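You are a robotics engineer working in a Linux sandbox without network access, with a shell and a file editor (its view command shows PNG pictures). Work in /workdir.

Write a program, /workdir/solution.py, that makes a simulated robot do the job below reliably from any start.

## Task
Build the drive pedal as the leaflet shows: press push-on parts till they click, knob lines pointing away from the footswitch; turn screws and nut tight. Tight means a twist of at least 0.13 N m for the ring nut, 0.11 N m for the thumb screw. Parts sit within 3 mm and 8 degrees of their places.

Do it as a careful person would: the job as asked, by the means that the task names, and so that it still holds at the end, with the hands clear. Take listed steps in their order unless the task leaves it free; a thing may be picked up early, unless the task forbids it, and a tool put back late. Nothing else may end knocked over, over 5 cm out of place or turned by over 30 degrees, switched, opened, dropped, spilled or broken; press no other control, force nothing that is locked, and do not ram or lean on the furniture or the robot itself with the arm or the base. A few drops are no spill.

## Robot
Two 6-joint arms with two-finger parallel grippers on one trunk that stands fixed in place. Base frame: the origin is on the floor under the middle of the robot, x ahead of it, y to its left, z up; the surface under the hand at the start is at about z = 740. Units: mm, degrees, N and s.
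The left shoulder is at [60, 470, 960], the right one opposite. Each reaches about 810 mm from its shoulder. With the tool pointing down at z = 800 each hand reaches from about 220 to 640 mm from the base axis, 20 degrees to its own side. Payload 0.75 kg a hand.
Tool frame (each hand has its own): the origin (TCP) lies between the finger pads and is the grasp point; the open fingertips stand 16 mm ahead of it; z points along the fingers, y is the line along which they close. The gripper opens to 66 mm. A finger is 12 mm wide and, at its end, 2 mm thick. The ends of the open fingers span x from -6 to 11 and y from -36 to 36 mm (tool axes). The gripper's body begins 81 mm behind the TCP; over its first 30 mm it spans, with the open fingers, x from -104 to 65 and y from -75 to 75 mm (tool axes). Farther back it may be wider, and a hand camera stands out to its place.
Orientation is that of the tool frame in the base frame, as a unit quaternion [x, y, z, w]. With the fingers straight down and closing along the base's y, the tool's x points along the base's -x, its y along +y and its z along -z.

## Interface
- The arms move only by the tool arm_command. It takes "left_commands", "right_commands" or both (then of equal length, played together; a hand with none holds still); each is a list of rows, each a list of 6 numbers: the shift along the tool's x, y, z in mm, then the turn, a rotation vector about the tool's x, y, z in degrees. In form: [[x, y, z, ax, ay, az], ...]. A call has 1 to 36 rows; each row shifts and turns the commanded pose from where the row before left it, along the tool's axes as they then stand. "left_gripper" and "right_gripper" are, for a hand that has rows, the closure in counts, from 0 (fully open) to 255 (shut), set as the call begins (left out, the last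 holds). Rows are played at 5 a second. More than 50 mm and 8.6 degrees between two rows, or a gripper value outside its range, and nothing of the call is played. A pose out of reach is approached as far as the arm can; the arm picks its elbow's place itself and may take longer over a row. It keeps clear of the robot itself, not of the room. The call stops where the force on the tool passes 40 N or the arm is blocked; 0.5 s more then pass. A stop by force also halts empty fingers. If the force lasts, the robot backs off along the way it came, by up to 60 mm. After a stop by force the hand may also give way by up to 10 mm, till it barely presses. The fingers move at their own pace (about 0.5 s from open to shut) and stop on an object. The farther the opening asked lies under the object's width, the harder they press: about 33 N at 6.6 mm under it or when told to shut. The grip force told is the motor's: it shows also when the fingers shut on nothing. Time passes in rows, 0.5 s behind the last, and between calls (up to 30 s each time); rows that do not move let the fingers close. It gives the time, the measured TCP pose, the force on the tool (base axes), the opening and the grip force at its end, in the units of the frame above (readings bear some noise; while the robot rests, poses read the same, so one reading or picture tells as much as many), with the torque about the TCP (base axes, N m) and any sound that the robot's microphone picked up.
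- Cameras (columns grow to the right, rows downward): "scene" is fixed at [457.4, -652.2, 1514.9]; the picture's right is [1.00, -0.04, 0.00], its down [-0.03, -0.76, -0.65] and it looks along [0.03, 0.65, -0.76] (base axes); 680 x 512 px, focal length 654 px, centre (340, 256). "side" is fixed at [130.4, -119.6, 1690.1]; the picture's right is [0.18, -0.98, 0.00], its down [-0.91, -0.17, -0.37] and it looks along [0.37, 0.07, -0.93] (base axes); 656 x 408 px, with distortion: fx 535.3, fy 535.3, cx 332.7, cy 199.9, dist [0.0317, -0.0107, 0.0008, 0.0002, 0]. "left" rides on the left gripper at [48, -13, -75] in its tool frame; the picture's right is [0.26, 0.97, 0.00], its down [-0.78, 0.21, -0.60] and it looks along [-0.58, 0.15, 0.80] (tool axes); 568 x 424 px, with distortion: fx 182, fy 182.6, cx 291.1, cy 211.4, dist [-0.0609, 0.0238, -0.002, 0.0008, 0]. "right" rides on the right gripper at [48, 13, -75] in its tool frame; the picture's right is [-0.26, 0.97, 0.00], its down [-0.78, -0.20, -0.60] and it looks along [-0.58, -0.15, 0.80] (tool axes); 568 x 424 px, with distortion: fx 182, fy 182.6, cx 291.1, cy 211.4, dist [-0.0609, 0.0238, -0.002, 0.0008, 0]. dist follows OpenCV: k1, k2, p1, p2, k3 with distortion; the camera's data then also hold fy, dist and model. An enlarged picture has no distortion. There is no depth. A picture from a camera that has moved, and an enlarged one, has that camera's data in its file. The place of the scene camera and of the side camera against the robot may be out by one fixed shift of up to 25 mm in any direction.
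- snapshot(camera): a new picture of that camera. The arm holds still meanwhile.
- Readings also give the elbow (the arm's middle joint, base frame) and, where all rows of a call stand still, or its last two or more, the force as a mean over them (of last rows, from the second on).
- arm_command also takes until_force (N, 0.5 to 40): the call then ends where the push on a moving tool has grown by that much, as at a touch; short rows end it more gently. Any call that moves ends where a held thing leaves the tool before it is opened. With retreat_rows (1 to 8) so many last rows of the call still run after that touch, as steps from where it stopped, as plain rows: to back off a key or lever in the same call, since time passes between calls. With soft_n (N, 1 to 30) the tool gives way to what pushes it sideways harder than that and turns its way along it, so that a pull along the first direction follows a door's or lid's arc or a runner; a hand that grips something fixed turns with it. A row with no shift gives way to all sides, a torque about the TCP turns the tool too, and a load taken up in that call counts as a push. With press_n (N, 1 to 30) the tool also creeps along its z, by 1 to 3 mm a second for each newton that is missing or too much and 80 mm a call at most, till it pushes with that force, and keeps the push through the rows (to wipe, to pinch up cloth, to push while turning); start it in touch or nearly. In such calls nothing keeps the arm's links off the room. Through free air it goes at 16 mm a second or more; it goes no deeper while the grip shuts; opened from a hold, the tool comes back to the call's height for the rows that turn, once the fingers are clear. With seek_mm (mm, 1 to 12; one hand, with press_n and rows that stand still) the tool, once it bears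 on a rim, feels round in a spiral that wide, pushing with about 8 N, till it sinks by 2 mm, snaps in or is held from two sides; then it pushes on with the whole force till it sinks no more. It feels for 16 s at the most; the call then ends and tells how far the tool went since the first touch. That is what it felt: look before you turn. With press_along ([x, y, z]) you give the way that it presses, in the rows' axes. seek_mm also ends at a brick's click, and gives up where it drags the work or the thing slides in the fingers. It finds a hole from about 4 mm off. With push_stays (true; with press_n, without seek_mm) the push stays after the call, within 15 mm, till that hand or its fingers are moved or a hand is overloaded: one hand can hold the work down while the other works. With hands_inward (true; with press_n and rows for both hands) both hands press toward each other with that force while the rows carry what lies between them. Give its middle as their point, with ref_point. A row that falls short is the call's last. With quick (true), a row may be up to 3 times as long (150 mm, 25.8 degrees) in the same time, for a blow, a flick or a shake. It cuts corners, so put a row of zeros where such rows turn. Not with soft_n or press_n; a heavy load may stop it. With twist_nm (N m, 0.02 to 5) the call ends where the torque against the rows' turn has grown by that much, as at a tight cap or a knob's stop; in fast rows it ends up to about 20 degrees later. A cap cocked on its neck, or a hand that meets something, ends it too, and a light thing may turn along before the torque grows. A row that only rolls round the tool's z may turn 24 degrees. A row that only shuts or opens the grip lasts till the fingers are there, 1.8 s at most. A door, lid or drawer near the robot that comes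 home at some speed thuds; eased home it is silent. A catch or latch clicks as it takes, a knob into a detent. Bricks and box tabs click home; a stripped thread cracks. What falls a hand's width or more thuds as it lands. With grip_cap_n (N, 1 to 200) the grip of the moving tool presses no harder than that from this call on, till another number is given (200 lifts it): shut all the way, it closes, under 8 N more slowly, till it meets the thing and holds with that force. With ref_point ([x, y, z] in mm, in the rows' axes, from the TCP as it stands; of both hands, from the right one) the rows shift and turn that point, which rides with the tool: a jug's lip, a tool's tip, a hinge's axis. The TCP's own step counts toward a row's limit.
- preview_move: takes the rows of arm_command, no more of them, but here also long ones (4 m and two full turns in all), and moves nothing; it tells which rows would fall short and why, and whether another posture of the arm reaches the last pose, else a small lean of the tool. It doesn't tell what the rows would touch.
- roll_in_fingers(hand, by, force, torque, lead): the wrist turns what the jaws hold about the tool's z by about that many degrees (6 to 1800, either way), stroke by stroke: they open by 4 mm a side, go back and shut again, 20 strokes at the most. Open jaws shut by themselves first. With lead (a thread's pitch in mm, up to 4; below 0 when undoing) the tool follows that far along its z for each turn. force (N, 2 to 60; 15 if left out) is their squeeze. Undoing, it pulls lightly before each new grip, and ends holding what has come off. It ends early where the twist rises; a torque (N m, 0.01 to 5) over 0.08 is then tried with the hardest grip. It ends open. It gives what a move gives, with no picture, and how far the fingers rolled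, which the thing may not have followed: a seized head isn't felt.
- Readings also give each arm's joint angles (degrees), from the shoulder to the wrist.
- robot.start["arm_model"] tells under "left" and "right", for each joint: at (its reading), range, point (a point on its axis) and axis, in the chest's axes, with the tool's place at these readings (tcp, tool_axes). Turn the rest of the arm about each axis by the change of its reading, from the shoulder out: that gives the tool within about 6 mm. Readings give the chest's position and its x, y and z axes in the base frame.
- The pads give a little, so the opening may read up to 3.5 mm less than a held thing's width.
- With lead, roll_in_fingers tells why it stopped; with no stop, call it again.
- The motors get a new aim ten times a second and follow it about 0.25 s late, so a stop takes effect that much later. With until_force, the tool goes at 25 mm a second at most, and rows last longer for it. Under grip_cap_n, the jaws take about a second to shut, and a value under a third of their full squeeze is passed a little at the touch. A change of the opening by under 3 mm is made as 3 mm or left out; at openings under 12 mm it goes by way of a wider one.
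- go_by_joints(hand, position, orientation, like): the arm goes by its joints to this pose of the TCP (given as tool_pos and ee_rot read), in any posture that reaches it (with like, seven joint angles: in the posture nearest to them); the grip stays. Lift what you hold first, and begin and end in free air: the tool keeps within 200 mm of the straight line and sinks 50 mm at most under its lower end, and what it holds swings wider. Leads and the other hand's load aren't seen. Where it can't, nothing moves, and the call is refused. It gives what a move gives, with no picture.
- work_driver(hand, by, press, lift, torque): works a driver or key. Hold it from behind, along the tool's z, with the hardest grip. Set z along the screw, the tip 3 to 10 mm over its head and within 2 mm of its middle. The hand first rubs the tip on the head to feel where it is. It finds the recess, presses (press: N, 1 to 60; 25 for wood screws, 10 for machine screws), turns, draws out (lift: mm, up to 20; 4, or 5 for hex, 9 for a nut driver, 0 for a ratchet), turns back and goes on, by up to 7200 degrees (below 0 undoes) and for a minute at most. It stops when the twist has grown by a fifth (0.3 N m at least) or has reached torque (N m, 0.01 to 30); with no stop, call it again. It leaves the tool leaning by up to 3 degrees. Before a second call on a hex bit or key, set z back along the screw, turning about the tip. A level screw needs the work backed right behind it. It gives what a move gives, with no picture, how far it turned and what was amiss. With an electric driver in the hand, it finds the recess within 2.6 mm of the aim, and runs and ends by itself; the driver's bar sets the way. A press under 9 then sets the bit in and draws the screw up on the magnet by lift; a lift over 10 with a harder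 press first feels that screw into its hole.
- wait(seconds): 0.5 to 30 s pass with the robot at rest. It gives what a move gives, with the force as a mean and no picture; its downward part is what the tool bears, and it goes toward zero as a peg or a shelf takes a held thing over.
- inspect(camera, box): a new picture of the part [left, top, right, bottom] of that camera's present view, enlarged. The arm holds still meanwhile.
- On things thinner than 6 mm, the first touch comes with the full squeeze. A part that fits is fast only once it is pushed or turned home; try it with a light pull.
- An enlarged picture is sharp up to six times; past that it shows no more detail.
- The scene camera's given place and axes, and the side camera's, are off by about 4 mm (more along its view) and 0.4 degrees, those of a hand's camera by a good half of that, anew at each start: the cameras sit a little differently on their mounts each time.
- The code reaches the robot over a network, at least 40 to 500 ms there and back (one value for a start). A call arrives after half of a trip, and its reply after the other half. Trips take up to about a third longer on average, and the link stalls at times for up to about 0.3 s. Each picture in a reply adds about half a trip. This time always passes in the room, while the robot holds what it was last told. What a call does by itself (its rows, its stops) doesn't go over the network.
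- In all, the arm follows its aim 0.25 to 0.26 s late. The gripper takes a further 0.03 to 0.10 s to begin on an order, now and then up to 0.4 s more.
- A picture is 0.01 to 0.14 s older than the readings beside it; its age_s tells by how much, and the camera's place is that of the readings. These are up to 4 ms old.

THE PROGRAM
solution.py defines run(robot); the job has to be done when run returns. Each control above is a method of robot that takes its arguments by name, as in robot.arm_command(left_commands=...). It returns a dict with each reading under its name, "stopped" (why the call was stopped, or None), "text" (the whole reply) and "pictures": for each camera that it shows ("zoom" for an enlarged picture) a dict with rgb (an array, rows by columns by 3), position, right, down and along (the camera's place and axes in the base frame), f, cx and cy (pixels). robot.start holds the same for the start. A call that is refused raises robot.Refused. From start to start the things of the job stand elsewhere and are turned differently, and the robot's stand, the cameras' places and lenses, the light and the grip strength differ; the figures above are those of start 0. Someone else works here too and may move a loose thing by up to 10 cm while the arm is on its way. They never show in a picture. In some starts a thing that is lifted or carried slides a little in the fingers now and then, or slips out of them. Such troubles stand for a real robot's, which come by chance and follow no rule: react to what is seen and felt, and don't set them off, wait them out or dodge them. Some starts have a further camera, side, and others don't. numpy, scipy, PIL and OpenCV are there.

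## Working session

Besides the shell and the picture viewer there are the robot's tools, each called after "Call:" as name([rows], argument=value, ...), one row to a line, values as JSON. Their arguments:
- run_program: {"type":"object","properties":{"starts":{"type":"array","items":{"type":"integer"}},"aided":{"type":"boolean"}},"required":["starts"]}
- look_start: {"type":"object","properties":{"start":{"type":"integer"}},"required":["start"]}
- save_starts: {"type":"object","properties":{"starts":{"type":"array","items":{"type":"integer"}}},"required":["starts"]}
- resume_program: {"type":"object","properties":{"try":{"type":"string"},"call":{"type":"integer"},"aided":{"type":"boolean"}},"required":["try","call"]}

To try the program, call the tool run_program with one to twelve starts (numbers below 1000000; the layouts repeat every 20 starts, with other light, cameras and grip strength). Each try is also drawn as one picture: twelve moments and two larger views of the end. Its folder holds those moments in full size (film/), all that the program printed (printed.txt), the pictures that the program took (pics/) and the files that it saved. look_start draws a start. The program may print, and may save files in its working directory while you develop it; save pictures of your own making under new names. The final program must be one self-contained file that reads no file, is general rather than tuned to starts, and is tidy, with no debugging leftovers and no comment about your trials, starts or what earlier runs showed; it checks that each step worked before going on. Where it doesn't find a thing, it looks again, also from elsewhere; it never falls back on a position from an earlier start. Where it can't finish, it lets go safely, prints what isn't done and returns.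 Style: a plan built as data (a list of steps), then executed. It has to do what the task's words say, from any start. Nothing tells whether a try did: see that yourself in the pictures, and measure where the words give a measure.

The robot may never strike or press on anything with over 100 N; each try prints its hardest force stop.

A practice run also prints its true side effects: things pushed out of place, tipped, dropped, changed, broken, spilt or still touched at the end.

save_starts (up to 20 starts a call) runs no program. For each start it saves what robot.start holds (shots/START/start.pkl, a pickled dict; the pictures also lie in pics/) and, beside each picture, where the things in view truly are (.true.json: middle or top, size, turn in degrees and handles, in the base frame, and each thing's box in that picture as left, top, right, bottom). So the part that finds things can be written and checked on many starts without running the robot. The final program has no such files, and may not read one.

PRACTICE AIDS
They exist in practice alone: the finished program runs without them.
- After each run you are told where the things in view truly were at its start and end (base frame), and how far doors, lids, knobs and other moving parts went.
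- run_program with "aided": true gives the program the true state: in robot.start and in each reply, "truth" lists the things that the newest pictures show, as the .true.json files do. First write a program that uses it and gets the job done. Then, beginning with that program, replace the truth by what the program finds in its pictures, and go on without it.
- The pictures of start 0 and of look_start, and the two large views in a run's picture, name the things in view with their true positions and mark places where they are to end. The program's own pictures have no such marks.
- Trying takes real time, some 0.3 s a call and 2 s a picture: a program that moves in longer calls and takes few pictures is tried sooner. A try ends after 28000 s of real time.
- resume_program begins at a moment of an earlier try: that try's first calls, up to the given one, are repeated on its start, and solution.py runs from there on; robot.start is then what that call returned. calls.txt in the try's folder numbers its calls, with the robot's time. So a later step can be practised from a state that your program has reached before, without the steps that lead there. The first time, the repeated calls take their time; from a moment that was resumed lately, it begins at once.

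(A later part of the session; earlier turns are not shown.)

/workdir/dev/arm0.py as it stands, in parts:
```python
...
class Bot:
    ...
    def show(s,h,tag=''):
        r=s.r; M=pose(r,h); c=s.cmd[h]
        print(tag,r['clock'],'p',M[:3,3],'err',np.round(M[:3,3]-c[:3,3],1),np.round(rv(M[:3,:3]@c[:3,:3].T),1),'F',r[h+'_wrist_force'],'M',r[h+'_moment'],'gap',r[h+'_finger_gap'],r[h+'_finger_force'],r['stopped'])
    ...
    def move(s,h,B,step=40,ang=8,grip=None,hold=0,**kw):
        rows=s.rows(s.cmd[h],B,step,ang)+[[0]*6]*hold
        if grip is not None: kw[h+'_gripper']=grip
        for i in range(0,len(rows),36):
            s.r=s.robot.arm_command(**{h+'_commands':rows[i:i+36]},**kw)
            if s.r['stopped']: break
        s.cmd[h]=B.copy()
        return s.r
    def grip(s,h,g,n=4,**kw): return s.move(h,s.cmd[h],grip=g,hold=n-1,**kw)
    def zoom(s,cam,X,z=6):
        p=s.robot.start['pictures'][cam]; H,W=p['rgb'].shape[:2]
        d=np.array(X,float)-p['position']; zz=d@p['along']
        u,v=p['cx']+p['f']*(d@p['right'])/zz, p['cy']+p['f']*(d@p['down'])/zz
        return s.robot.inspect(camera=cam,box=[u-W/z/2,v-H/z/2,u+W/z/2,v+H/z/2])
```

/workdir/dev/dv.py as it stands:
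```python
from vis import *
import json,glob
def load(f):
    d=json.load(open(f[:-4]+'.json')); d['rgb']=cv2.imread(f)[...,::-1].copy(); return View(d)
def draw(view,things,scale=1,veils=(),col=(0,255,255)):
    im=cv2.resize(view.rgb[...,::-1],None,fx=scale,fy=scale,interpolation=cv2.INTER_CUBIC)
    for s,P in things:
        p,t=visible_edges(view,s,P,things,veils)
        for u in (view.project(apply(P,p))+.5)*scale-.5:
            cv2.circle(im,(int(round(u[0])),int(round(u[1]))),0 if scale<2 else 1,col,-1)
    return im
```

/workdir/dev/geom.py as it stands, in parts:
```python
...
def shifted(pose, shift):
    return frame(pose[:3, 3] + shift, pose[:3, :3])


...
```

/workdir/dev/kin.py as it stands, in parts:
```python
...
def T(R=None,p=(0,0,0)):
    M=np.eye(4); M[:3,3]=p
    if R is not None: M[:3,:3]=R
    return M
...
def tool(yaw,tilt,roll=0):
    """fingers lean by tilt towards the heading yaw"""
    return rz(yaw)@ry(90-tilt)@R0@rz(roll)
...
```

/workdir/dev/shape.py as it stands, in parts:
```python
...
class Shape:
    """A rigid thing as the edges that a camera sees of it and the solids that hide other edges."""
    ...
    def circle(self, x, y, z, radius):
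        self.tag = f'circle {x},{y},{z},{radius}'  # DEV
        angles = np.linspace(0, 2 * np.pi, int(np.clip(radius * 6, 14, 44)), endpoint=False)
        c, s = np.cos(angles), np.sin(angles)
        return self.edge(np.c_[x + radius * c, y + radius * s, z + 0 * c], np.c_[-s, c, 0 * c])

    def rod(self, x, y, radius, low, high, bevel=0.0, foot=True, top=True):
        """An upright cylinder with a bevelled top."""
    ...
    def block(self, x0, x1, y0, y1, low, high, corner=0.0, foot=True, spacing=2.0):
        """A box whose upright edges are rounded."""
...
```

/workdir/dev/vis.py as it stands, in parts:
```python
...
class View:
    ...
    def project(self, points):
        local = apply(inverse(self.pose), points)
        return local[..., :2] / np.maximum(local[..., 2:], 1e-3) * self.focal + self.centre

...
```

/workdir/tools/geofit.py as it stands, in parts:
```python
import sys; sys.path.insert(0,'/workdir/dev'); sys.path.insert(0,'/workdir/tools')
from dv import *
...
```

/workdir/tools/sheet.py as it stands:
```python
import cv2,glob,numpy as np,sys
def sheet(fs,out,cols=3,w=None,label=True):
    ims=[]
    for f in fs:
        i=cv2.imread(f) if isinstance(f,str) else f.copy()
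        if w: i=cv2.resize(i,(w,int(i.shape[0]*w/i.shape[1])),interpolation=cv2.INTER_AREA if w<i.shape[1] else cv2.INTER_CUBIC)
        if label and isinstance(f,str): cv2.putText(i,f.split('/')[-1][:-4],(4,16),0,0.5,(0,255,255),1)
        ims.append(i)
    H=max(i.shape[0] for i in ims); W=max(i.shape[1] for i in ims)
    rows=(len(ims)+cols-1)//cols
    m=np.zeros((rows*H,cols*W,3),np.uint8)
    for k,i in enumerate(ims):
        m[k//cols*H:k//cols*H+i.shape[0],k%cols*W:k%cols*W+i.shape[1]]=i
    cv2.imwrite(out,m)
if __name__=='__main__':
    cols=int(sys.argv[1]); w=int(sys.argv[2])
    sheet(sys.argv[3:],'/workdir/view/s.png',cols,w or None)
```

View /workdir/view/s.png

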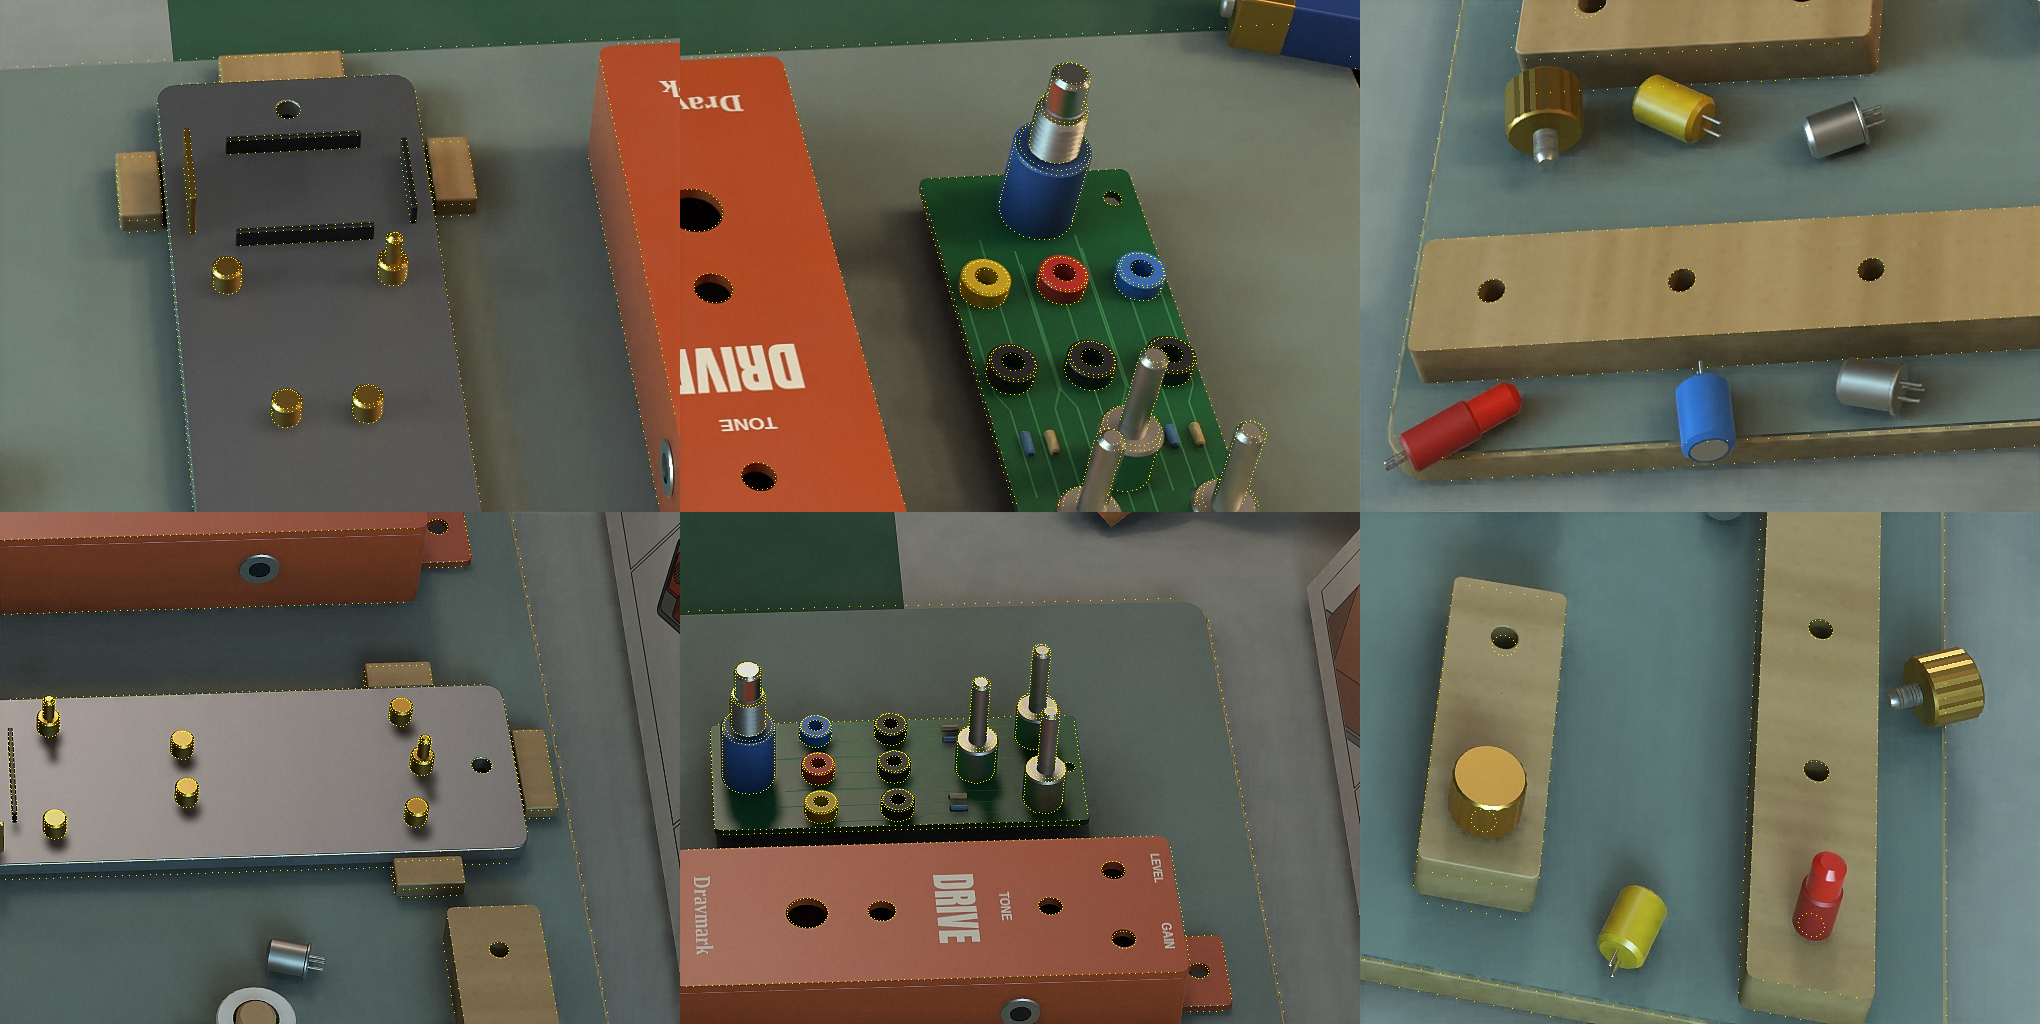

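```bash
cd /workdir && python3 tools/geofit.py 0123 | tail -n +10 | awk '{printf "%s | ", $0; if (NR%2==0) print ""}'
```

```text
0 circle 15,-203,12,2.7 211 0.66 -0.05 0.37 1.97 0.14 | 0 circle 15,-249,12,2.7 153 0.21 -0.59 0.95 1.16 0.09 | 
0 circle 85,-108,12,2.7 231 0.90 0.05 0.05 0.11 -0.09 | 0 circle 85,-146,12,2.7 224 0.90 0.05 0.03 0.15 -0.08 | 
0 circle 85,-184,12,2.7 239 0.89 0.04 0.03 0.17 -0.07 | 0 circle 85,-222,12,2.7 160 0.73 0.07 0.00 0.23 -0.07 | 
0 circle 85,-260,12,2.7 144 0.72 0.02 -0.06 0.17 -0.06 | 0 circle 85,-70,12,2.7 294 0.91 0.06 0.05 0.10 -0.08 | 
0 line x=-101 z=0 y-15 42 0.97 -0.94 0.00 -5.13 0.00 | 0 line x=-101 z=4 y-15 166 0.80 0.29 -0.00 -1.85 0.00 | 
0 line x=-111 z=0 y-15 113 0.63 1.40 0.00 -4.80 0.00 | 0 line x=-111 z=4 y-15 226 0.91 -0.01 -0.00 0.58 0.00 | 
0 line x=-115 z=-8.7 y-280 669 0.58 1.89 -0.00 -6.58 0.00 | 0 line x=-115 z=0 y-280 1489 0.75 -0.19 -0.00 -1.23 0.00 | 
0 line x=-60 z=0 y-42 24 0.61 -0.53 -0.00 -0.13 0.00 | 0 line x=-60 z=0 y32 32 0.84 -0.34 0.00 0.11 0.00 | 
0 line x=-60 z=4 y-42 52 0.81 -0.33 -0.00 1.42 0.00 | 0 line x=-60 z=4 y32 76 0.81 -0.33 0.00 1.44 0.00 | 
0 line x=-80 z=0 y-42 24 0.58 -0.15 0.00 -0.08 0.00 | 0 line x=-80 z=0 y32 34 0.42 0.01 0.00 -0.17 0.00 | 
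0 line x=-80 z=4 y-42 44 0.84 -0.04 0.00 1.55 0.00 | 0 line x=-80 z=4 y32 74 0.70 0.03 -0.00 1.48 0.00 | 
0 line x=101 z=0 y-15 28 0.99 0.15 0.00 0.02 0.00 | 0 line x=101 z=4 y-15 165 0.86 -0.30 0.00 -0.37 0.00 | 
0 line x=111 z=0 y-15 52 0.66 0.98 -0.00 1.91 0.00 | 0 line x=111 z=4 y-15 233 0.76 -0.04 -0.00 0.53 0.00 | 
0 line x=115 z=-8.7 y-280 332 0.68 0.93 0.00 1.43 0.00 | 0 line x=115 z=0 y-280 1887 0.50 -0.66 -0.00 -0.64 0.00 | 
0 line x=2 z=0 y-264 179 0.73 -0.01 0.00 -0.08 0.00 | 0 line x=2 z=12 y-264 247 0.85 -0.06 0.00 1.76 0.00 | 
0 line x=28 z=0 y-264 79 0.74 -0.17 0.00 0.19 0.00 | 0 line x=28 z=12 y-264 274 0.86 -0.19 0.00 1.76 0.00 | 
0 line x=60 z=0 y-42 50 0.63 0.66 0.00 -0.70 0.00 | 0 line x=60 z=0 y32 49 0.61 0.31 0.00 -0.07 0.00 | 
0 line x=60 z=4 y-42 80 0.88 0.24 -0.00 1.58 0.00 | 0 line x=60 z=4 y32 89 0.89 0.28 0.00 1.58 0.00 | 
0 line x=72 z=0 y-275 702 0.81 -0.02 -0.00 0.02 0.00 | 0 line x=72 z=12 y-275 1001 0.90 -0.05 0.00 -0.04 0.00 | 
0 line x=80 z=0 y-42 24 0.58 0.09 0.00 0.49 0.00 | 0 line x=80 z=0 y32 24 0.50 0.29 -0.00 0.70 0.00 | 
0 line x=80 z=4 y-42 82 0.92 -0.02 -0.00 1.58 0.00 | 0 line x=80 z=4 y32 90 0.87 -0.01 0.00 1.50 0.00 | 
0 line x=98 z=0 y-275 283 0.75 0.28 0.00 0.33 0.00 | 0 line x=98 z=12 y-275 960 0.87 0.13 -0.00 0.05 0.00 | 
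0 line y=-15 z=0 x-111 24 0.76 0.00 0.06 0.54 0.00 | 0 line y=-15 z=0 x101 43 0.72 -0.00 0.07 0.58 0.00 | 
0 line y=-15 z=4 x-111 56 0.82 0.00 -0.11 0.52 0.00 | 0 line y=-15 z=4 x101 72 0.86 -0.00 -0.12 0.52 0.00 | 
0 line y=-188 z=0 x2 76 0.60 0.00 0.36 0.33 0.00 | 0 line y=-188 z=12 x2 97 0.69 0.00 0.34 2.23 0.00 | 
0 line y=-264 z=0 x2 21 0.11 0.00 0.80 -0.20 0.00 | 0 line y=-264 z=12 x2 60 0.40 0.00 1.10 1.04 0.00 | 
0 line y=-275 z=0 x72 18 0.66 -0.00 0.04 -0.08 0.00 | 0 line y=-275 z=12 x72 63 0.55 -0.00 -0.09 0.33 0.00 | 
0 line y=-280 z=-8.7 x-115 67 0.64 -0.00 0.04 0.01 0.00 | 0 line y=-280 z=0 x-115 267 0.62 0.00 0.04 -0.32 0.00 | 
0 line y=-32 z=0 x-80 31 0.97 0.00 0.09 -3.36 0.00 | 0 line y=-32 z=0 x60 45 0.97 0.00 0.10 -2.87 0.00 | 
0 line y=-32 z=4 x-80 96 0.89 0.00 -0.31 1.85 0.00 | 0 line y=-32 z=4 x60 162 0.89 0.00 -0.17 1.76 0.00 | 
0 line y=-42 z=0 x-80 60 0.83 0.00 -0.04 0.65 0.00 | 0 line y=-42 z=0 x60 108 0.56 -0.00 0.17 0.46 0.00 | 
0 line y=-42 z=4 x-80 99 0.77 0.00 -0.13 1.55 0.00 | 0 line y=-42 z=4 x60 180 0.89 -0.00 -0.01 1.67 0.00 | 
0 line y=-55 z=0 x72 59 0.44 -0.00 0.04 0.10 0.00 | 0 line y=-55 z=12 x72 133 0.91 0.00 0.11 0.16 0.00 | 
0 line y=15 z=0 x-111 20 0.69 -0.00 0.12 3.15 0.00 | 0 line y=15 z=0 x101 29 0.67 -0.00 -0.10 0.45 0.00 | 
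0 line y=15 z=4 x-111 68 0.75 0.00 -0.26 0.76 0.00 | 0 line y=15 z=4 x101 73 0.80 0.00 -0.24 0.81 0.00 | 
0 line y=280 z=0 x-115 524 0.59 -0.00 -0.16 -1.31 0.00 | 0 line y=32 z=0 x-80 54 0.79 -0.00 0.01 -0.52 0.00 | 
0 line y=32 z=0 x60 72 0.73 -0.00 -0.11 0.50 0.00 | 0 line y=32 z=4 x-80 121 0.91 0.00 0.11 1.63 0.00 | 
0 line y=32 z=4 x60 140 0.97 -0.00 0.13 1.78 0.00 | 0 line y=42 z=0 x-80 48 0.59 -0.00 -0.10 6.40 0.00 | 
0 line y=42 z=0 x60 54 0.78 0.00 -0.06 0.59 0.00 | 0 line y=42 z=4 x-80 179 0.78 -0.00 -0.22 1.66 0.00 | 
0 line y=42 z=4 x60 209 0.87 0.00 -0.23 1.75 0.00 | 1 circle -37,-19,12.5,3.2 467 0.61 0.13 -0.04 0.05 0.13 | 
1 circle -37,-19,13,2.7 395 0.64 -0.14 0.14 -0.01 0.28 | 1 circle -37,-19,7,3.2 296 0.73 -0.15 -0.01 0.38 0.13 | 
1 circle -37,19,12.5,3.2 510 0.62 -0.11 0.19 0.69 -0.09 | 1 circle -37,19,13,2.7 416 0.60 -0.18 0.12 0.26 0.44 | 
1 circle -37,19,19.9,1.8 438 0.38 0.24 -0.56 0.95 -0.48 | 1 circle -37,19,20.5,1.2000000000000002 440 0.49 -0.12 0.06 0.59 -0.30 | 
1 circle -37,19,7,3.2 367 0.72 -0.14 0.02 0.36 0.16 | 1 circle -90,0,7,2.9 299 0.78 -0.19 -0.04 -0.24 -0.11 | 
1 circle 2,-9,12.5,3.2 630 0.60 0.16 -0.05 0.03 0.19 | 1 circle 2,-9,13,2.7 529 0.66 -0.10 0.16 -0.03 0.27 | 
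1 circle 2,-9,7,3.2 370 0.72 -0.05 -0.01 0.42 0.17 | 1 circle 2,9,12.5,3.2 703 0.61 0.17 -0.01 -0.04 0.18 | 
1 circle 2,9,13,2.7 592 0.65 -0.09 0.16 -0.06 0.26 | 1 circle 2,9,7,3.2 410 0.69 -0.04 -0.04 0.40 0.17 | 
1 circle 68,-19,12.5,3.2 394 0.66 0.10 0.01 -0.03 0.28 | 1 circle 68,-19,13,2.7 331 0.65 0.02 0.22 0.01 0.31 | 
1 circle 68,-19,7,3.2 243 0.73 0.09 -0.01 0.45 0.14 | 1 circle 68,19,12.5,3.2 396 0.66 0.09 -0.00 -0.05 0.29 | 
1 circle 68,19,13,2.7 333 0.63 0.08 0.26 -0.07 0.35 | 1 circle 68,19,7,3.2 232 0.73 0.12 -0.03 0.41 0.16 | 
1 circle 72,0,12.5,3.2 314 0.61 0.10 -0.03 -0.03 0.31 | 1 circle 72,0,13,2.7 252 0.55 0.09 0.23 0.17 0.36 | 
1 circle 72,0,19.9,1.8 287 0.55 0.05 0.04 0.15 -0.04 | 1 circle 72,0,20.5,1.2000000000000002 287 0.44 0.08 0.33 0.62 -0.13 | 
1 circle 72,0,7,3.2 243 0.70 0.11 -0.03 0.46 0.17 | 1 circle 90,0,7,2.9 340 0.84 0.11 -0.04 -0.21 -0.12 | 
1 line x=-100 z=0 y-31 151 0.50 -0.23 0.00 -0.71 0.00 | 1 line x=-100 z=7 y-31 418 0.87 -0.03 0.00 -0.20 0.00 | 
1 line x=-48.1 z=11.5 y-16 412 0.90 0.24 0.00 -0.04 0.00 | 1 line x=-48.1 z=7 y-16 110 0.95 0.15 -0.00 0.02 0.00 | 
1 line x=-49.300000000000004 z=11.5 y-16 407 0.62 -0.09 0.00 0.21 0.00 | 1 line x=-49.300000000000004 z=7 y-16 286 0.94 -0.15 0.00 0.42 0.00 | 
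1 line x=-76.7 z=11.5 y-16 296 0.81 0.13 -0.00 0.04 0.00 | 1 line x=-76.7 z=7 y-16 131 0.95 0.12 0.00 0.07 0.00 | 
1 line x=-77.89999999999999 z=11.5 y-16 296 0.75 -0.10 0.00 0.24 0.00 | 1 line x=-77.89999999999999 z=7 y-16 186 0.92 -0.25 0.00 0.52 0.00 | 
1 line x=100 z=0 y-31 60 0.46 1.50 0.00 1.77 0.00 | 1 line x=100 z=7 y-31 495 0.80 0.00 -0.00 -0.39 0.00 | 
1 line y=-25.1 z=20 x-74 187 0.74 -0.00 -0.00 0.02 0.00 | 1 line y=-25.1 z=7 x-74 93 0.51 0.00 0.02 0.15 0.00 | 
1 line y=-26.3 z=20 x-74 185 0.74 0.00 -0.26 -0.01 0.00 | 1 line y=-26.3 z=7 x-74 85 0.50 0.00 -0.06 0.21 0.00 | 
1 line y=-31 z=0 x-100 1131 0.45 -0.00 0.14 -0.53 0.00 | 1 line y=-31 z=7 x-100 2070 0.80 -0.00 -0.23 -0.30 0.00 | 
1 line y=25.1 z=13 x-74 240 0.69 -0.00 0.25 -0.81 0.00 | 1 line y=25.1 z=7 x-74 175 0.71 -0.00 -0.10 0.13 0.00 | 
1 line y=26.3 z=13 x-74 239 0.68 0.00 0.10 -0.07 0.00 | 1 line y=26.3 z=7 x-74 84 0.83 0.00 0.15 0.14 0.00 | 
1 line y=31 z=0 x-100 940 0.35 -0.00 -0.07 -0.79 0.00 | 1 line y=31 z=7 x-100 2606 0.84 0.00 -0.10 -0.26 0.00 | 
1 mantle -37,-19,7-13,3.2 196 0.75 -0.21 -0.05 0.00 0.25 | 1 mantle -37,19,13-20.5,1.8 319 0.70 -0.19 -0.09 -0.00 -0.05 | 
1 mantle -37,19,7-13,3.2 260 0.82 -0.18 -0.05 0.00 0.25 | 1 mantle 2,-9,7-13,3.2 268 0.76 -0.11 -0.03 0.00 0.25 | 
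1 mantle 2,9,7-13,3.2 300 0.77 -0.09 -0.05 0.00 0.25 | 1 mantle 68,-19,7-13,3.2 169 0.74 0.06 -0.06 0.00 0.23 | 
1 mantle 68,19,7-13,3.2 168 0.78 0.07 -0.03 -0.00 0.25 | 1 mantle 72,0,13-20.5,1.8 205 0.56 -0.01 -0.25 0.00 -0.07 | 
1 mantle 72,0,7-13,3.2 160 0.72 0.07 -0.07 0.00 0.25 | 2 circle -11,0,34,4.2 1010 0.90 -0.09 0.05 -0.12 -0.02 | 
2 circle -34,0,34,6.3 1371 0.88 -0.14 0.05 -0.12 0.07 | 2 circle -90,0,2.5,3.2 361 0.72 -0.17 -0.01 0.14 0.06 | 
2 circle 41,0,34,3.6 739 0.92 0.02 0.05 -0.09 0.01 | 2 circle 62,-15,34,3.6 557 0.91 0.05 0.55 -0.05 -0.02 | 
2 circle 62,15,34,3.6 534 0.92 0.06 -0.45 -0.12 -0.01 | 2 circle 90,0,2.5,3.2 263 0.87 0.15 -0.05 0.20 0.03 | 
2 line x=-81 z=0 y-15 9 0.65 0.15 0.00 -0.00 0.00 | 2 line x=-81 z=0 y-29 140 0.55 0.28 0.00 0.32 0.00 | 
2 line x=-81 z=2.5 y-15 186 0.59 0.21 0.00 0.47 0.00 | 2 line x=-81 z=34 y-29 611 0.78 0.26 0.00 -0.37 0.00 | 
2 line x=-99 z=0 y-15 194 0.68 0.08 0.00 -0.47 0.00 | 2 line x=-99 z=2.5 y-15 233 0.75 0.19 -0.00 -0.38 0.00 | 
2 line x=81 z=0 y-29 66 0.82 -0.44 -0.00 0.26 0.00 | 2 line x=81 z=2.5 y-15 93 0.54 0.17 -0.00 1.16 0.00 | 
2 line x=81 z=34 y-29 543 0.76 -0.37 -0.00 -0.16 0.00 | 2 line x=99 z=0 y-15 74 0.92 -0.30 0.00 -0.42 0.00 | 
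2 line x=99 z=2.5 y-15 263 0.80 0.04 0.00 0.13 0.00 | 2 line y=-15 z=0 x-99 98 0.81 -0.00 0.13 -0.10 0.00 | 
2 line y=-15 z=0 x81 87 0.71 0.00 -0.01 0.14 0.00 | 2 line y=-15 z=2.5 x-99 133 0.62 -0.00 -0.13 0.04 0.00 | 
2 line y=-15 z=2.5 x81 88 0.76 0.00 -0.06 -0.05 0.00 | 2 line y=-29 z=0 x-81 2067 0.77 0.00 0.03 0.06 0.00 | 
2 line y=-29 z=34 x-81 2840 0.66 -0.00 -0.03 -0.01 0.00 | 2 line y=15 z=0 x-99 21 0.13 -0.00 0.67 -0.53 0.00 | 
2 line y=15 z=0 x81 23 0.85 -0.00 0.02 0.14 0.00 | 2 line y=15 z=2.5 x-99 121 0.68 -0.00 0.06 -0.12 0.00 | 
2 line y=15 z=2.5 x81 92 0.83 -0.00 -0.03 0.04 0.00 | 2 line y=29 z=0 x-81 337 0.77 -0.00 0.20 0.34 0.00 | 
2 line y=29 z=34 x-81 2581 0.90 0.00 0.09 -0.14 0.00 | 3 circle -1,-18,2,5.2 606 0.84 -0.02 -0.01 0.51 0.27 | 
3 circle -1,-18,6.6,5.2 1107 0.65 0.20 0.16 0.33 0.17 | 3 circle -1,-18,7,2.4 504 0.92 -0.04 -0.04 0.21 0.10 | 
3 circle -1,-18,7,4.8 1000 0.65 0.20 0.15 -0.05 0.58 | 3 circle -1,0,2,5.2 550 0.79 -0.02 -0.06 0.42 0.27 | 
3 circle -1,0,6.6,5.2 965 0.64 0.14 -0.04 0.32 0.29 | 3 circle -1,0,7,2.4 439 0.91 -0.04 -0.05 0.18 0.09 | 
3 circle -1,0,7,4.8 871 0.64 0.17 -0.03 -0.08 0.67 | 3 circle -1,18,2,5.2 490 0.79 0.01 -0.05 0.34 0.26 | 
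3 circle -1,18,6.6,5.2 867 0.62 0.14 0.02 0.27 0.27 | 3 circle -1,18,7,2.4 393 0.90 -0.03 -0.02 0.13 0.09 | 
3 circle -1,18,7,4.8 781 0.61 0.17 0.03 -0.16 0.66 | 3 circle -26,-18,2,5.2 580 0.72 -0.08 -0.04 0.50 0.33 | 
3 circle -26,-18,6.6,5.2 1081 0.83 -0.03 0.06 0.16 0.35 | 3 circle -26,-18,7,2.4 485 0.96 -0.08 -0.04 0.20 0.11 | 
3 circle -26,-18,7,4.8 975 0.82 -0.02 0.07 -0.24 0.73 | 3 circle -26,0,2,5.2 549 0.74 -0.05 -0.07 0.46 0.32 | 
3 circle -26,0,6.6,5.2 959 0.78 0.01 -0.01 0.22 0.39 | 3 circle -26,0,7,2.4 429 0.95 -0.08 -0.03 0.16 0.09 | 
3 circle -26,0,7,4.8 865 0.78 0.02 -0.01 -0.18 0.78 | 3 circle -26,18,2,5.2 479 0.66 -0.04 -0.06 0.36 0.29 | 
3 circle -26,18,6.6,5.2 849 0.77 0.02 -0.05 0.11 0.32 | 3 circle -26,18,7,2.4 386 0.94 -0.07 -0.03 0.12 0.09 | 
3 circle -26,18,7,4.8 772 0.75 -0.00 -0.04 -0.29 0.71 | 3 circle -49,0,2,8.5 660 0.71 -0.11 -0.04 0.65 0.47 | 
3 circle -49,0,24.2,8.5 909 0.55 -0.21 0.09 0.50 0.11 | 3 circle -49,0,25,5.5 488 0.81 -0.12 0.02 0.19 0.39 | 
3 circle -49,0,25,7.7 865 0.54 -0.21 0.08 -0.30 0.90 | 3 circle -49,0,37.5,5.5 609 0.41 0.05 -0.06 -0.42 -0.49 | 
3 circle -49,0,38,5.0 519 0.40 -0.09 0.02 -0.51 0.40 | 3 circle -49,0,48.2,4 541 0.63 -0.21 -0.01 -0.58 0.42 | 
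3 circle -49,0,49,3.2 435 0.75 -0.12 0.04 -0.21 0.34 | 3 circle -52,19,2,2.1 224 0.71 -0.04 -0.02 0.01 0.06 | 
3 circle 26,0,16.2,6.3 929 0.70 0.00 0.06 -0.51 0.18 | 3 circle 26,0,17,5.5 814 0.66 -0.00 0.06 -1.36 0.92 | 
3 circle 26,0,2,6.3 592 0.51 0.04 -0.03 0.67 0.62 | 3 circle 26,0,40.2,2.9 421 0.70 0.02 -0.02 -0.51 0.06 | 
3 circle 26,0,41,2.0999999999999996 350 0.66 0.02 0.01 -0.18 -0.04 | 3 circle 47,-15,16.2,6.3 882 0.73 0.01 0.51 -0.43 0.17 | 
3 circle 47,-15,17,5.5 765 0.70 0.01 0.48 -1.25 0.91 | 3 circle 47,-15,2,6.3 590 0.48 0.03 0.45 0.63 0.52 | 
3 circle 47,-15,40.2,2.9 425 0.54 0.12 0.43 -0.47 0.05 | 3 circle 47,-15,41,2.0999999999999996 360 0.60 0.06 0.46 -0.20 -0.16 | 
3 circle 47,15,16.2,6.3 672 0.66 0.03 -0.52 -0.52 0.12 | 3 circle 47,15,17,5.5 592 0.55 0.02 -0.51 -1.36 0.86 | 
3 circle 47,15,2,6.3 434 0.41 0.01 -0.54 0.75 0.67 | 3 circle 47,15,40.2,2.9 328 0.36 0.45 -0.60 -0.34 -0.13 | 
3 circle 47,15,41,2.0999999999999996 277 0.59 0.07 -0.52 -0.28 -0.18 | 3 circle 57,0,2,2.1 223 0.81 0.11 -0.09 0.11 -0.00 | 
3 line x=-61 z=0 y-25 286 0.70 0.19 0.00 1.48 0.00 | 3 line x=-61 z=2 y-25 457 0.72 0.07 0.00 0.09 0.00 | 
3 line x=61 z=0 y-25 124 0.86 0.35 -0.00 1.82 0.00 | 3 line x=61 z=2 y-25 443 0.69 0.55 -0.00 0.15 0.00 | 
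3 line y=-25 z=0 x-61 1298 0.74 -0.00 -0.18 2.27 0.00 | 3 line y=-25 z=2 x-61 1665 0.69 -0.00 -0.15 0.18 0.00 | 
3 line y=25 z=0 x-61 114 0.65 0.00 0.07 -0.05 0.00 | 3 line y=25 z=2 x-61 1132 0.71 0.00 -0.06 -0.17 0.00 | 
3 mantle -1,-18,2-7,5.2 213 0.80 -0.03 -0.01 0.00 0.36 | 3 mantle -1,0,2-7,5.2 186 0.75 -0.03 -0.01 -0.00 0.35 | 
3 mantle -1,18,2-7,5.2 169 0.73 -0.01 0.03 -0.00 0.33 | 3 mantle -26,-18,2-7,5.2 211 0.84 -0.11 -0.01 -0.00 0.38 | 
3 mantle -26,0,2-7,5.2 186 0.90 -0.07 -0.04 -0.00 0.41 | 3 mantle -26,18,2-7,5.2 170 0.83 -0.05 -0.06 -0.00 0.37 | 
3 mantle -49,0,2-25,8.5 981 0.79 -0.10 0.02 -0.00 0.50 | 3 mantle -49,0,25-38,5.5 502 0.71 -0.11 0.02 -0.00 0.38 | 
3 mantle -49,0,38-49,4 372 0.63 -0.18 -0.00 -0.00 0.39 | 3 mantle 26,0,17-41,2.9 1063 0.72 0.04 0.05 0.00 0.06 | 
3 mantle 26,0,2-17,6.3 670 0.59 0.08 -0.07 0.00 0.59 | 3 mantle 47,-15,17-41,2.9 1012 0.59 0.06 0.51 0.00 0.05 | 
3 mantle 47,-15,2-17,6.3 587 0.52 0.06 0.46 -0.00 0.63 | 3 mantle 47,15,17-41,2.9 794 0.68 0.07 -0.49 -0.00 0.06 | 
3 mantle 47,15,2-17,6.3 480 0.55 0.08 -0.51 0.00 0.62 | 
```

```bash
cd /workdir && cat > dev/models.py <<'E'
from shape import *

RACK_HOLES = [(85, -70 - 38 * i) for i in range(6)]
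SCREW_HOLES = [(15, -203), (15, -249)]
POTS = [(26, 0), (47, -14.5), (47, 14.5)]


def mat_shape():
    s = Shape().block(-115, 115, -280, 280, -9, -0.4, 10, spacing=4)
    for sign in (-1, 1):
        s.block(sign * 106 - 5, sign * 106 + 5, -15, 15, 0, 4.5, 1, foot=False)
        for side in (-1, 1):
            s.block(sign * 70 - 10, sign * 70 + 10, side * 37 - 5, side * 37 + 5, 0, 5.6, 1, foot=False)
    s.block(72, 98, -275, -55, 0, 12, 2, spacing=3).block(2, 28, -264, -188, 0, 13.9, 2, spacing=3)
    for x, y in RACK_HOLES:
        s.circle(x, y, 12.1, 2.6)
    for x, y in SCREW_HOLES:
        s.circle(x, y, 14, 2.85)
    return s


def plate_shape():
    s = Shape().block(-100, 100, -31, 31, 0, 6.8, 5, foot=False)
    for x in (-90, 90):
        s.circle(x, 0, 6.85, 2.8)
    for x, y in [(-37, -19), (-37, 19), (2, -9), (2, 9), (68, -19), (68, 19), (72, 0)]:
        s.rod(x, y, 3.45, 7.2, 13, 0.5)
    for x, y in [(-37, 19), (72, 0)]:
        s.rod(x, y, 1.75, 13, 21, 0.7, foot=False)
    for x in (-77.3, -48.7):
        s.block(x - 0.75, x + 0.75, -16, 16, 7.1, 11.5)
    return s.block(-74, -52, -26.5, -25.05, 7.1, 20).block(-74, -52, 25.05, 26.5, 7.1, 12.8)


def board_shape():
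    s = Shape().block(-61, 61, -25, 25, 0, 2, 2, foot=False)
    for x in (-26, -1):
        for y in (-18, 0, 18):
            s.rod(x, y, 5.52, 2.3, 6.9).circle(x, y, 7.1, 2.5)
    s.circle(57, 0, 2, 2.13).circle(-52, 19, 2, 2.13)
    s.rod(-49, 0, 9, 2.4, 25, 0.6).rod(-49, 0, 5.9, 25.1, 37.5, 0.5).rod(-49, 0, 4.4, 37.5, 48.8, 0.9, foot=False)
    for x, y in POTS:
        s.rod(x, y, 6.9, 2.4, 15.8, 0.5).rod(x, y, 2.96, 15.8, 40.8, 0.95, foot=False)
    return s


def shell_shape():
    s = Shape().block(-80.8, 80.8, -29, 29, 0, 33.8, 4)
    for sign in (-1, 1):
        s.block(sign * 90 - 9, sign * 90 + 9, -15, 15, 0, 2.5, 2, foot=False).circle(sign * 90, 0, 2.6, 3.25)
    s.circle(-34, 0, 33.9, 6.37).circle(-11, 0, 33.9, 4.2)
    for x, y in POTS:
        s.circle(x + 15, y, 33.9, 3.6)
    return s
E
cat > tools/ortho.py <<'E'
import sys; sys.path.insert(0,'/workdir/dev'); sys.path.insert(0,'/workdir/tools')
from dv import *
import pickle
from sheet import sheet
out=[]
for f in ['/workdir/runs/006_start8/pics/003_scene.png','/workdir/runs/006_start1/pics/012_side.png']:
    v=load(f); v.pose=shifted(v.pose,[0,0,-10])
    ys=np.arange(750,-850,-1.7); xs=np.arange(1000,0,-1.7); Y,X=np.meshgrid(ys,xs)
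    U=v.project(np.dstack([X,Y,740+0*X])).astype(np.float32)
    im=cv2.remap(v.rgb[...,::-1],U[...,0],U[...,1],cv2.INTER_CUBIC)
    for y in range(-800,701,100):
        c=int((750-y)/1.7); im[::4,c]=(0,255,255); cv2.putText(im,str(y),(c+2,12),0,.4,(0,255,255))
    for x in range(100,1000,100):
        c=int((1000-x)/1.7); im[c,::4]=(0,255,255); cv2.putText(im,str(x),(2,c-2),0,.4,(0,255,255))
    out.append(im)
sheet(out,'/workdir/view/s.png',2)
E
python3 tools/ortho.py
```

```text
Traceback (most recent call last):
  File "/workdir/tools/ortho.py", line 7, in <module>
    v=load(f); v.pose=shifted(v.pose,[0,0,-10])
  File "/workdir/dev/dv.py", line 4, in load
    d=json.load(open(f[:-4]+'.json')); d['rgb']=cv2.imread(f)[...,::-1].copy(); return View(d)
                ~~~~^^^^^^^^^^^^^^^^
FileNotFoundError: [Errno 2] No such file or directory: '/workdir/runs/006_start8/pics/003_scene.json'
```

View /workdir/view/s.png

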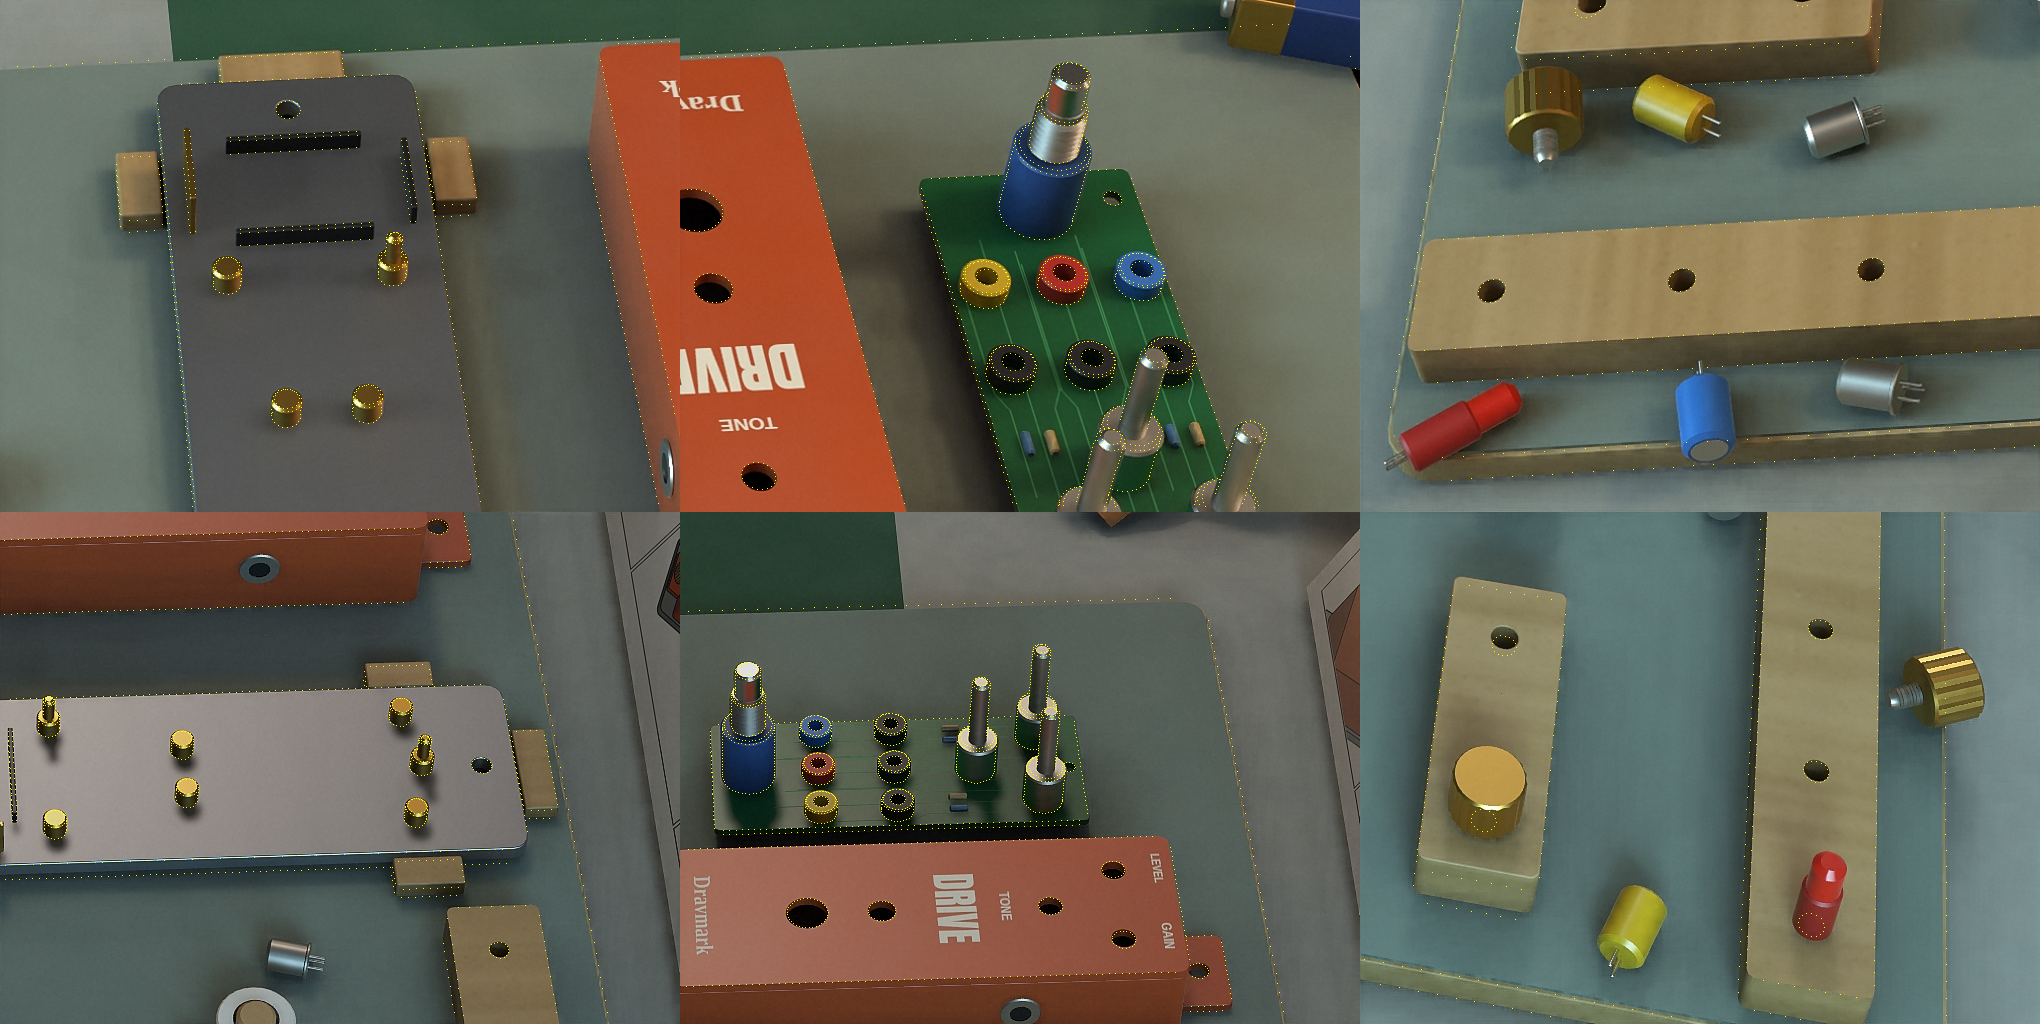

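```bash
cd /workdir && sed -i "s#for f in \[.*#for f in [sorted(glob.glob('/workdir/runs/006_start8/pics/*_scene.png'))[-1],sorted(glob.glob('/workdir/runs/006_start1/pics/*_side.png'))[-1]]:#" tools/ortho.py && python3 tools/ortho.py && echo ok
```

```text
ok
```

View /workdir/view/s.png

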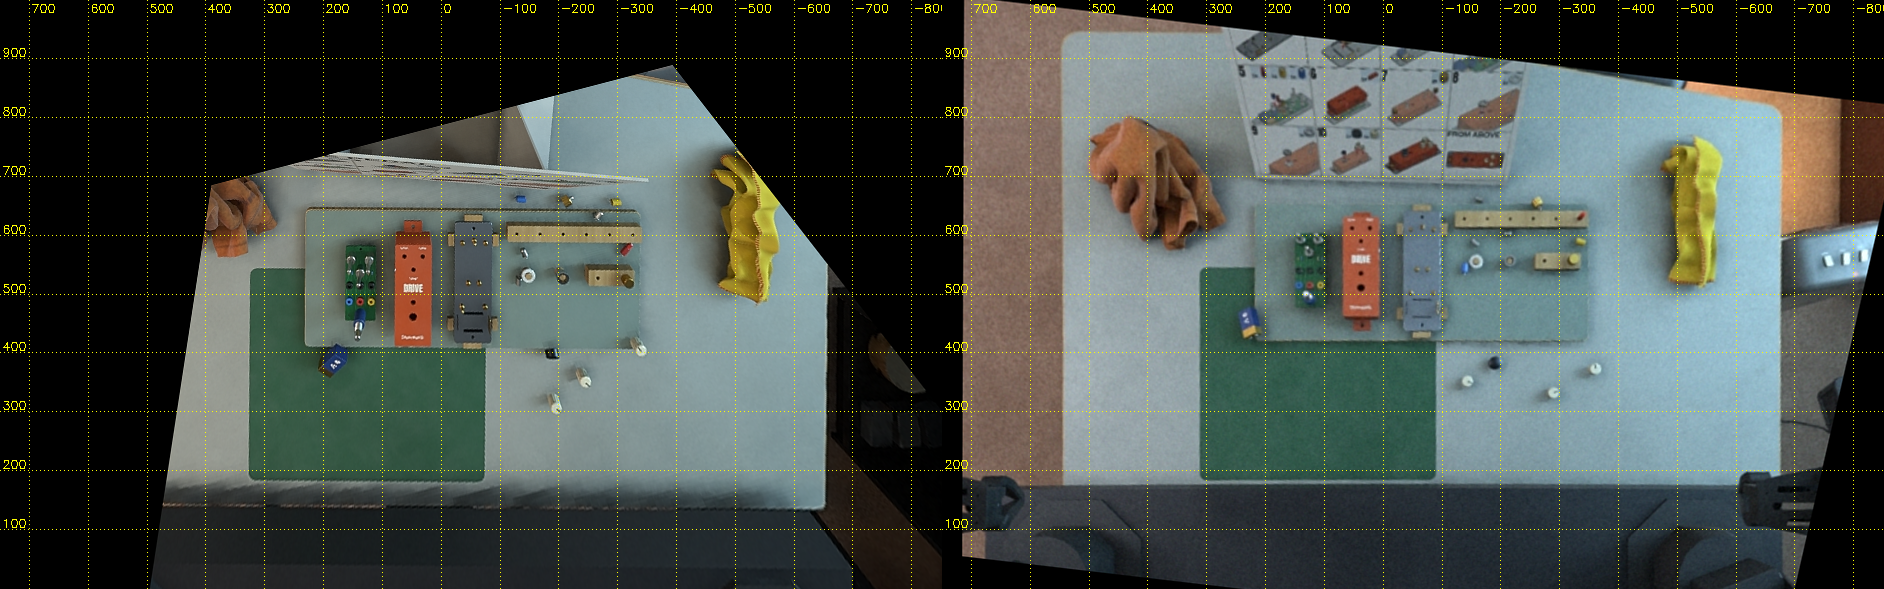

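```bash
cd /workdir
cat >> dev/arm0.py <<'E'
    def hz(s,h,z=2,c=(291,200)):
        W,H=568,424
        return s.robot.inspect(camera=h,box=[c[0]-W/z/2,c[1]-H/z/2,c[0]+W/z/2,c[1]+H/z/2])
    def truth(s,cam='scene'):
        r=s.robot.snapshot(camera=cam); t=r['truth']
        t=t['things'] if isinstance(t,dict) else t
        return t
E
cat > solution.py <<'E'
import sys; sys.path.insert(0,'/workdir/dev')
from arm0 import *
def run(robot):
    b=Bot(robot); h='right'
    b.move('left',T(tool(0,0),(330,300,980)))
    X=np.array([467,-82,0.])
    b.move(h,T(tool(0,0),X+[0,0,830]),grip=128)
    b.move(h,T(tool(0,0),X+[0,0,769]),step=10); b.show(h)
    b.grip(h,255); b.show(h)
    for i in range(1,7):
        b.move(h,T(tool(0,0),X+[-200*i/6,42*i/6,772]),step=4); b.show(h)
        t={x['name']:x for x in b.truth()}
        print(t['nylon washer']['centre'],t['nylon washer']['yaw'])
    b.grip(h,128)
    b.move(h,T(tool(0,0),b.cmd[h][:3,3]+[0,0,150]))
    # fingers seen by the other hand
    b.move('right',T(tool(90,45),(400,-20,950)),grip=0)
    b.move('left',T(tool(-90,45),(400,60,1000)),grip=0)
    for g in (0,128,215,255):
        b.move('right',b.cmd['right'],grip=g,hold=3); b.show('right'); b.hz('right',1.05); b.hz('right',3,(291,180))
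    for roll in (90,0,-90):
        b.move('right',T(tool(90,90,roll),(400,30,930)),grip=128); b.show('right'); b.hz('left',1.5,(291,160)); b.zoom('scene',(400,-20,930),3)
E
```

```text
(no output)
```

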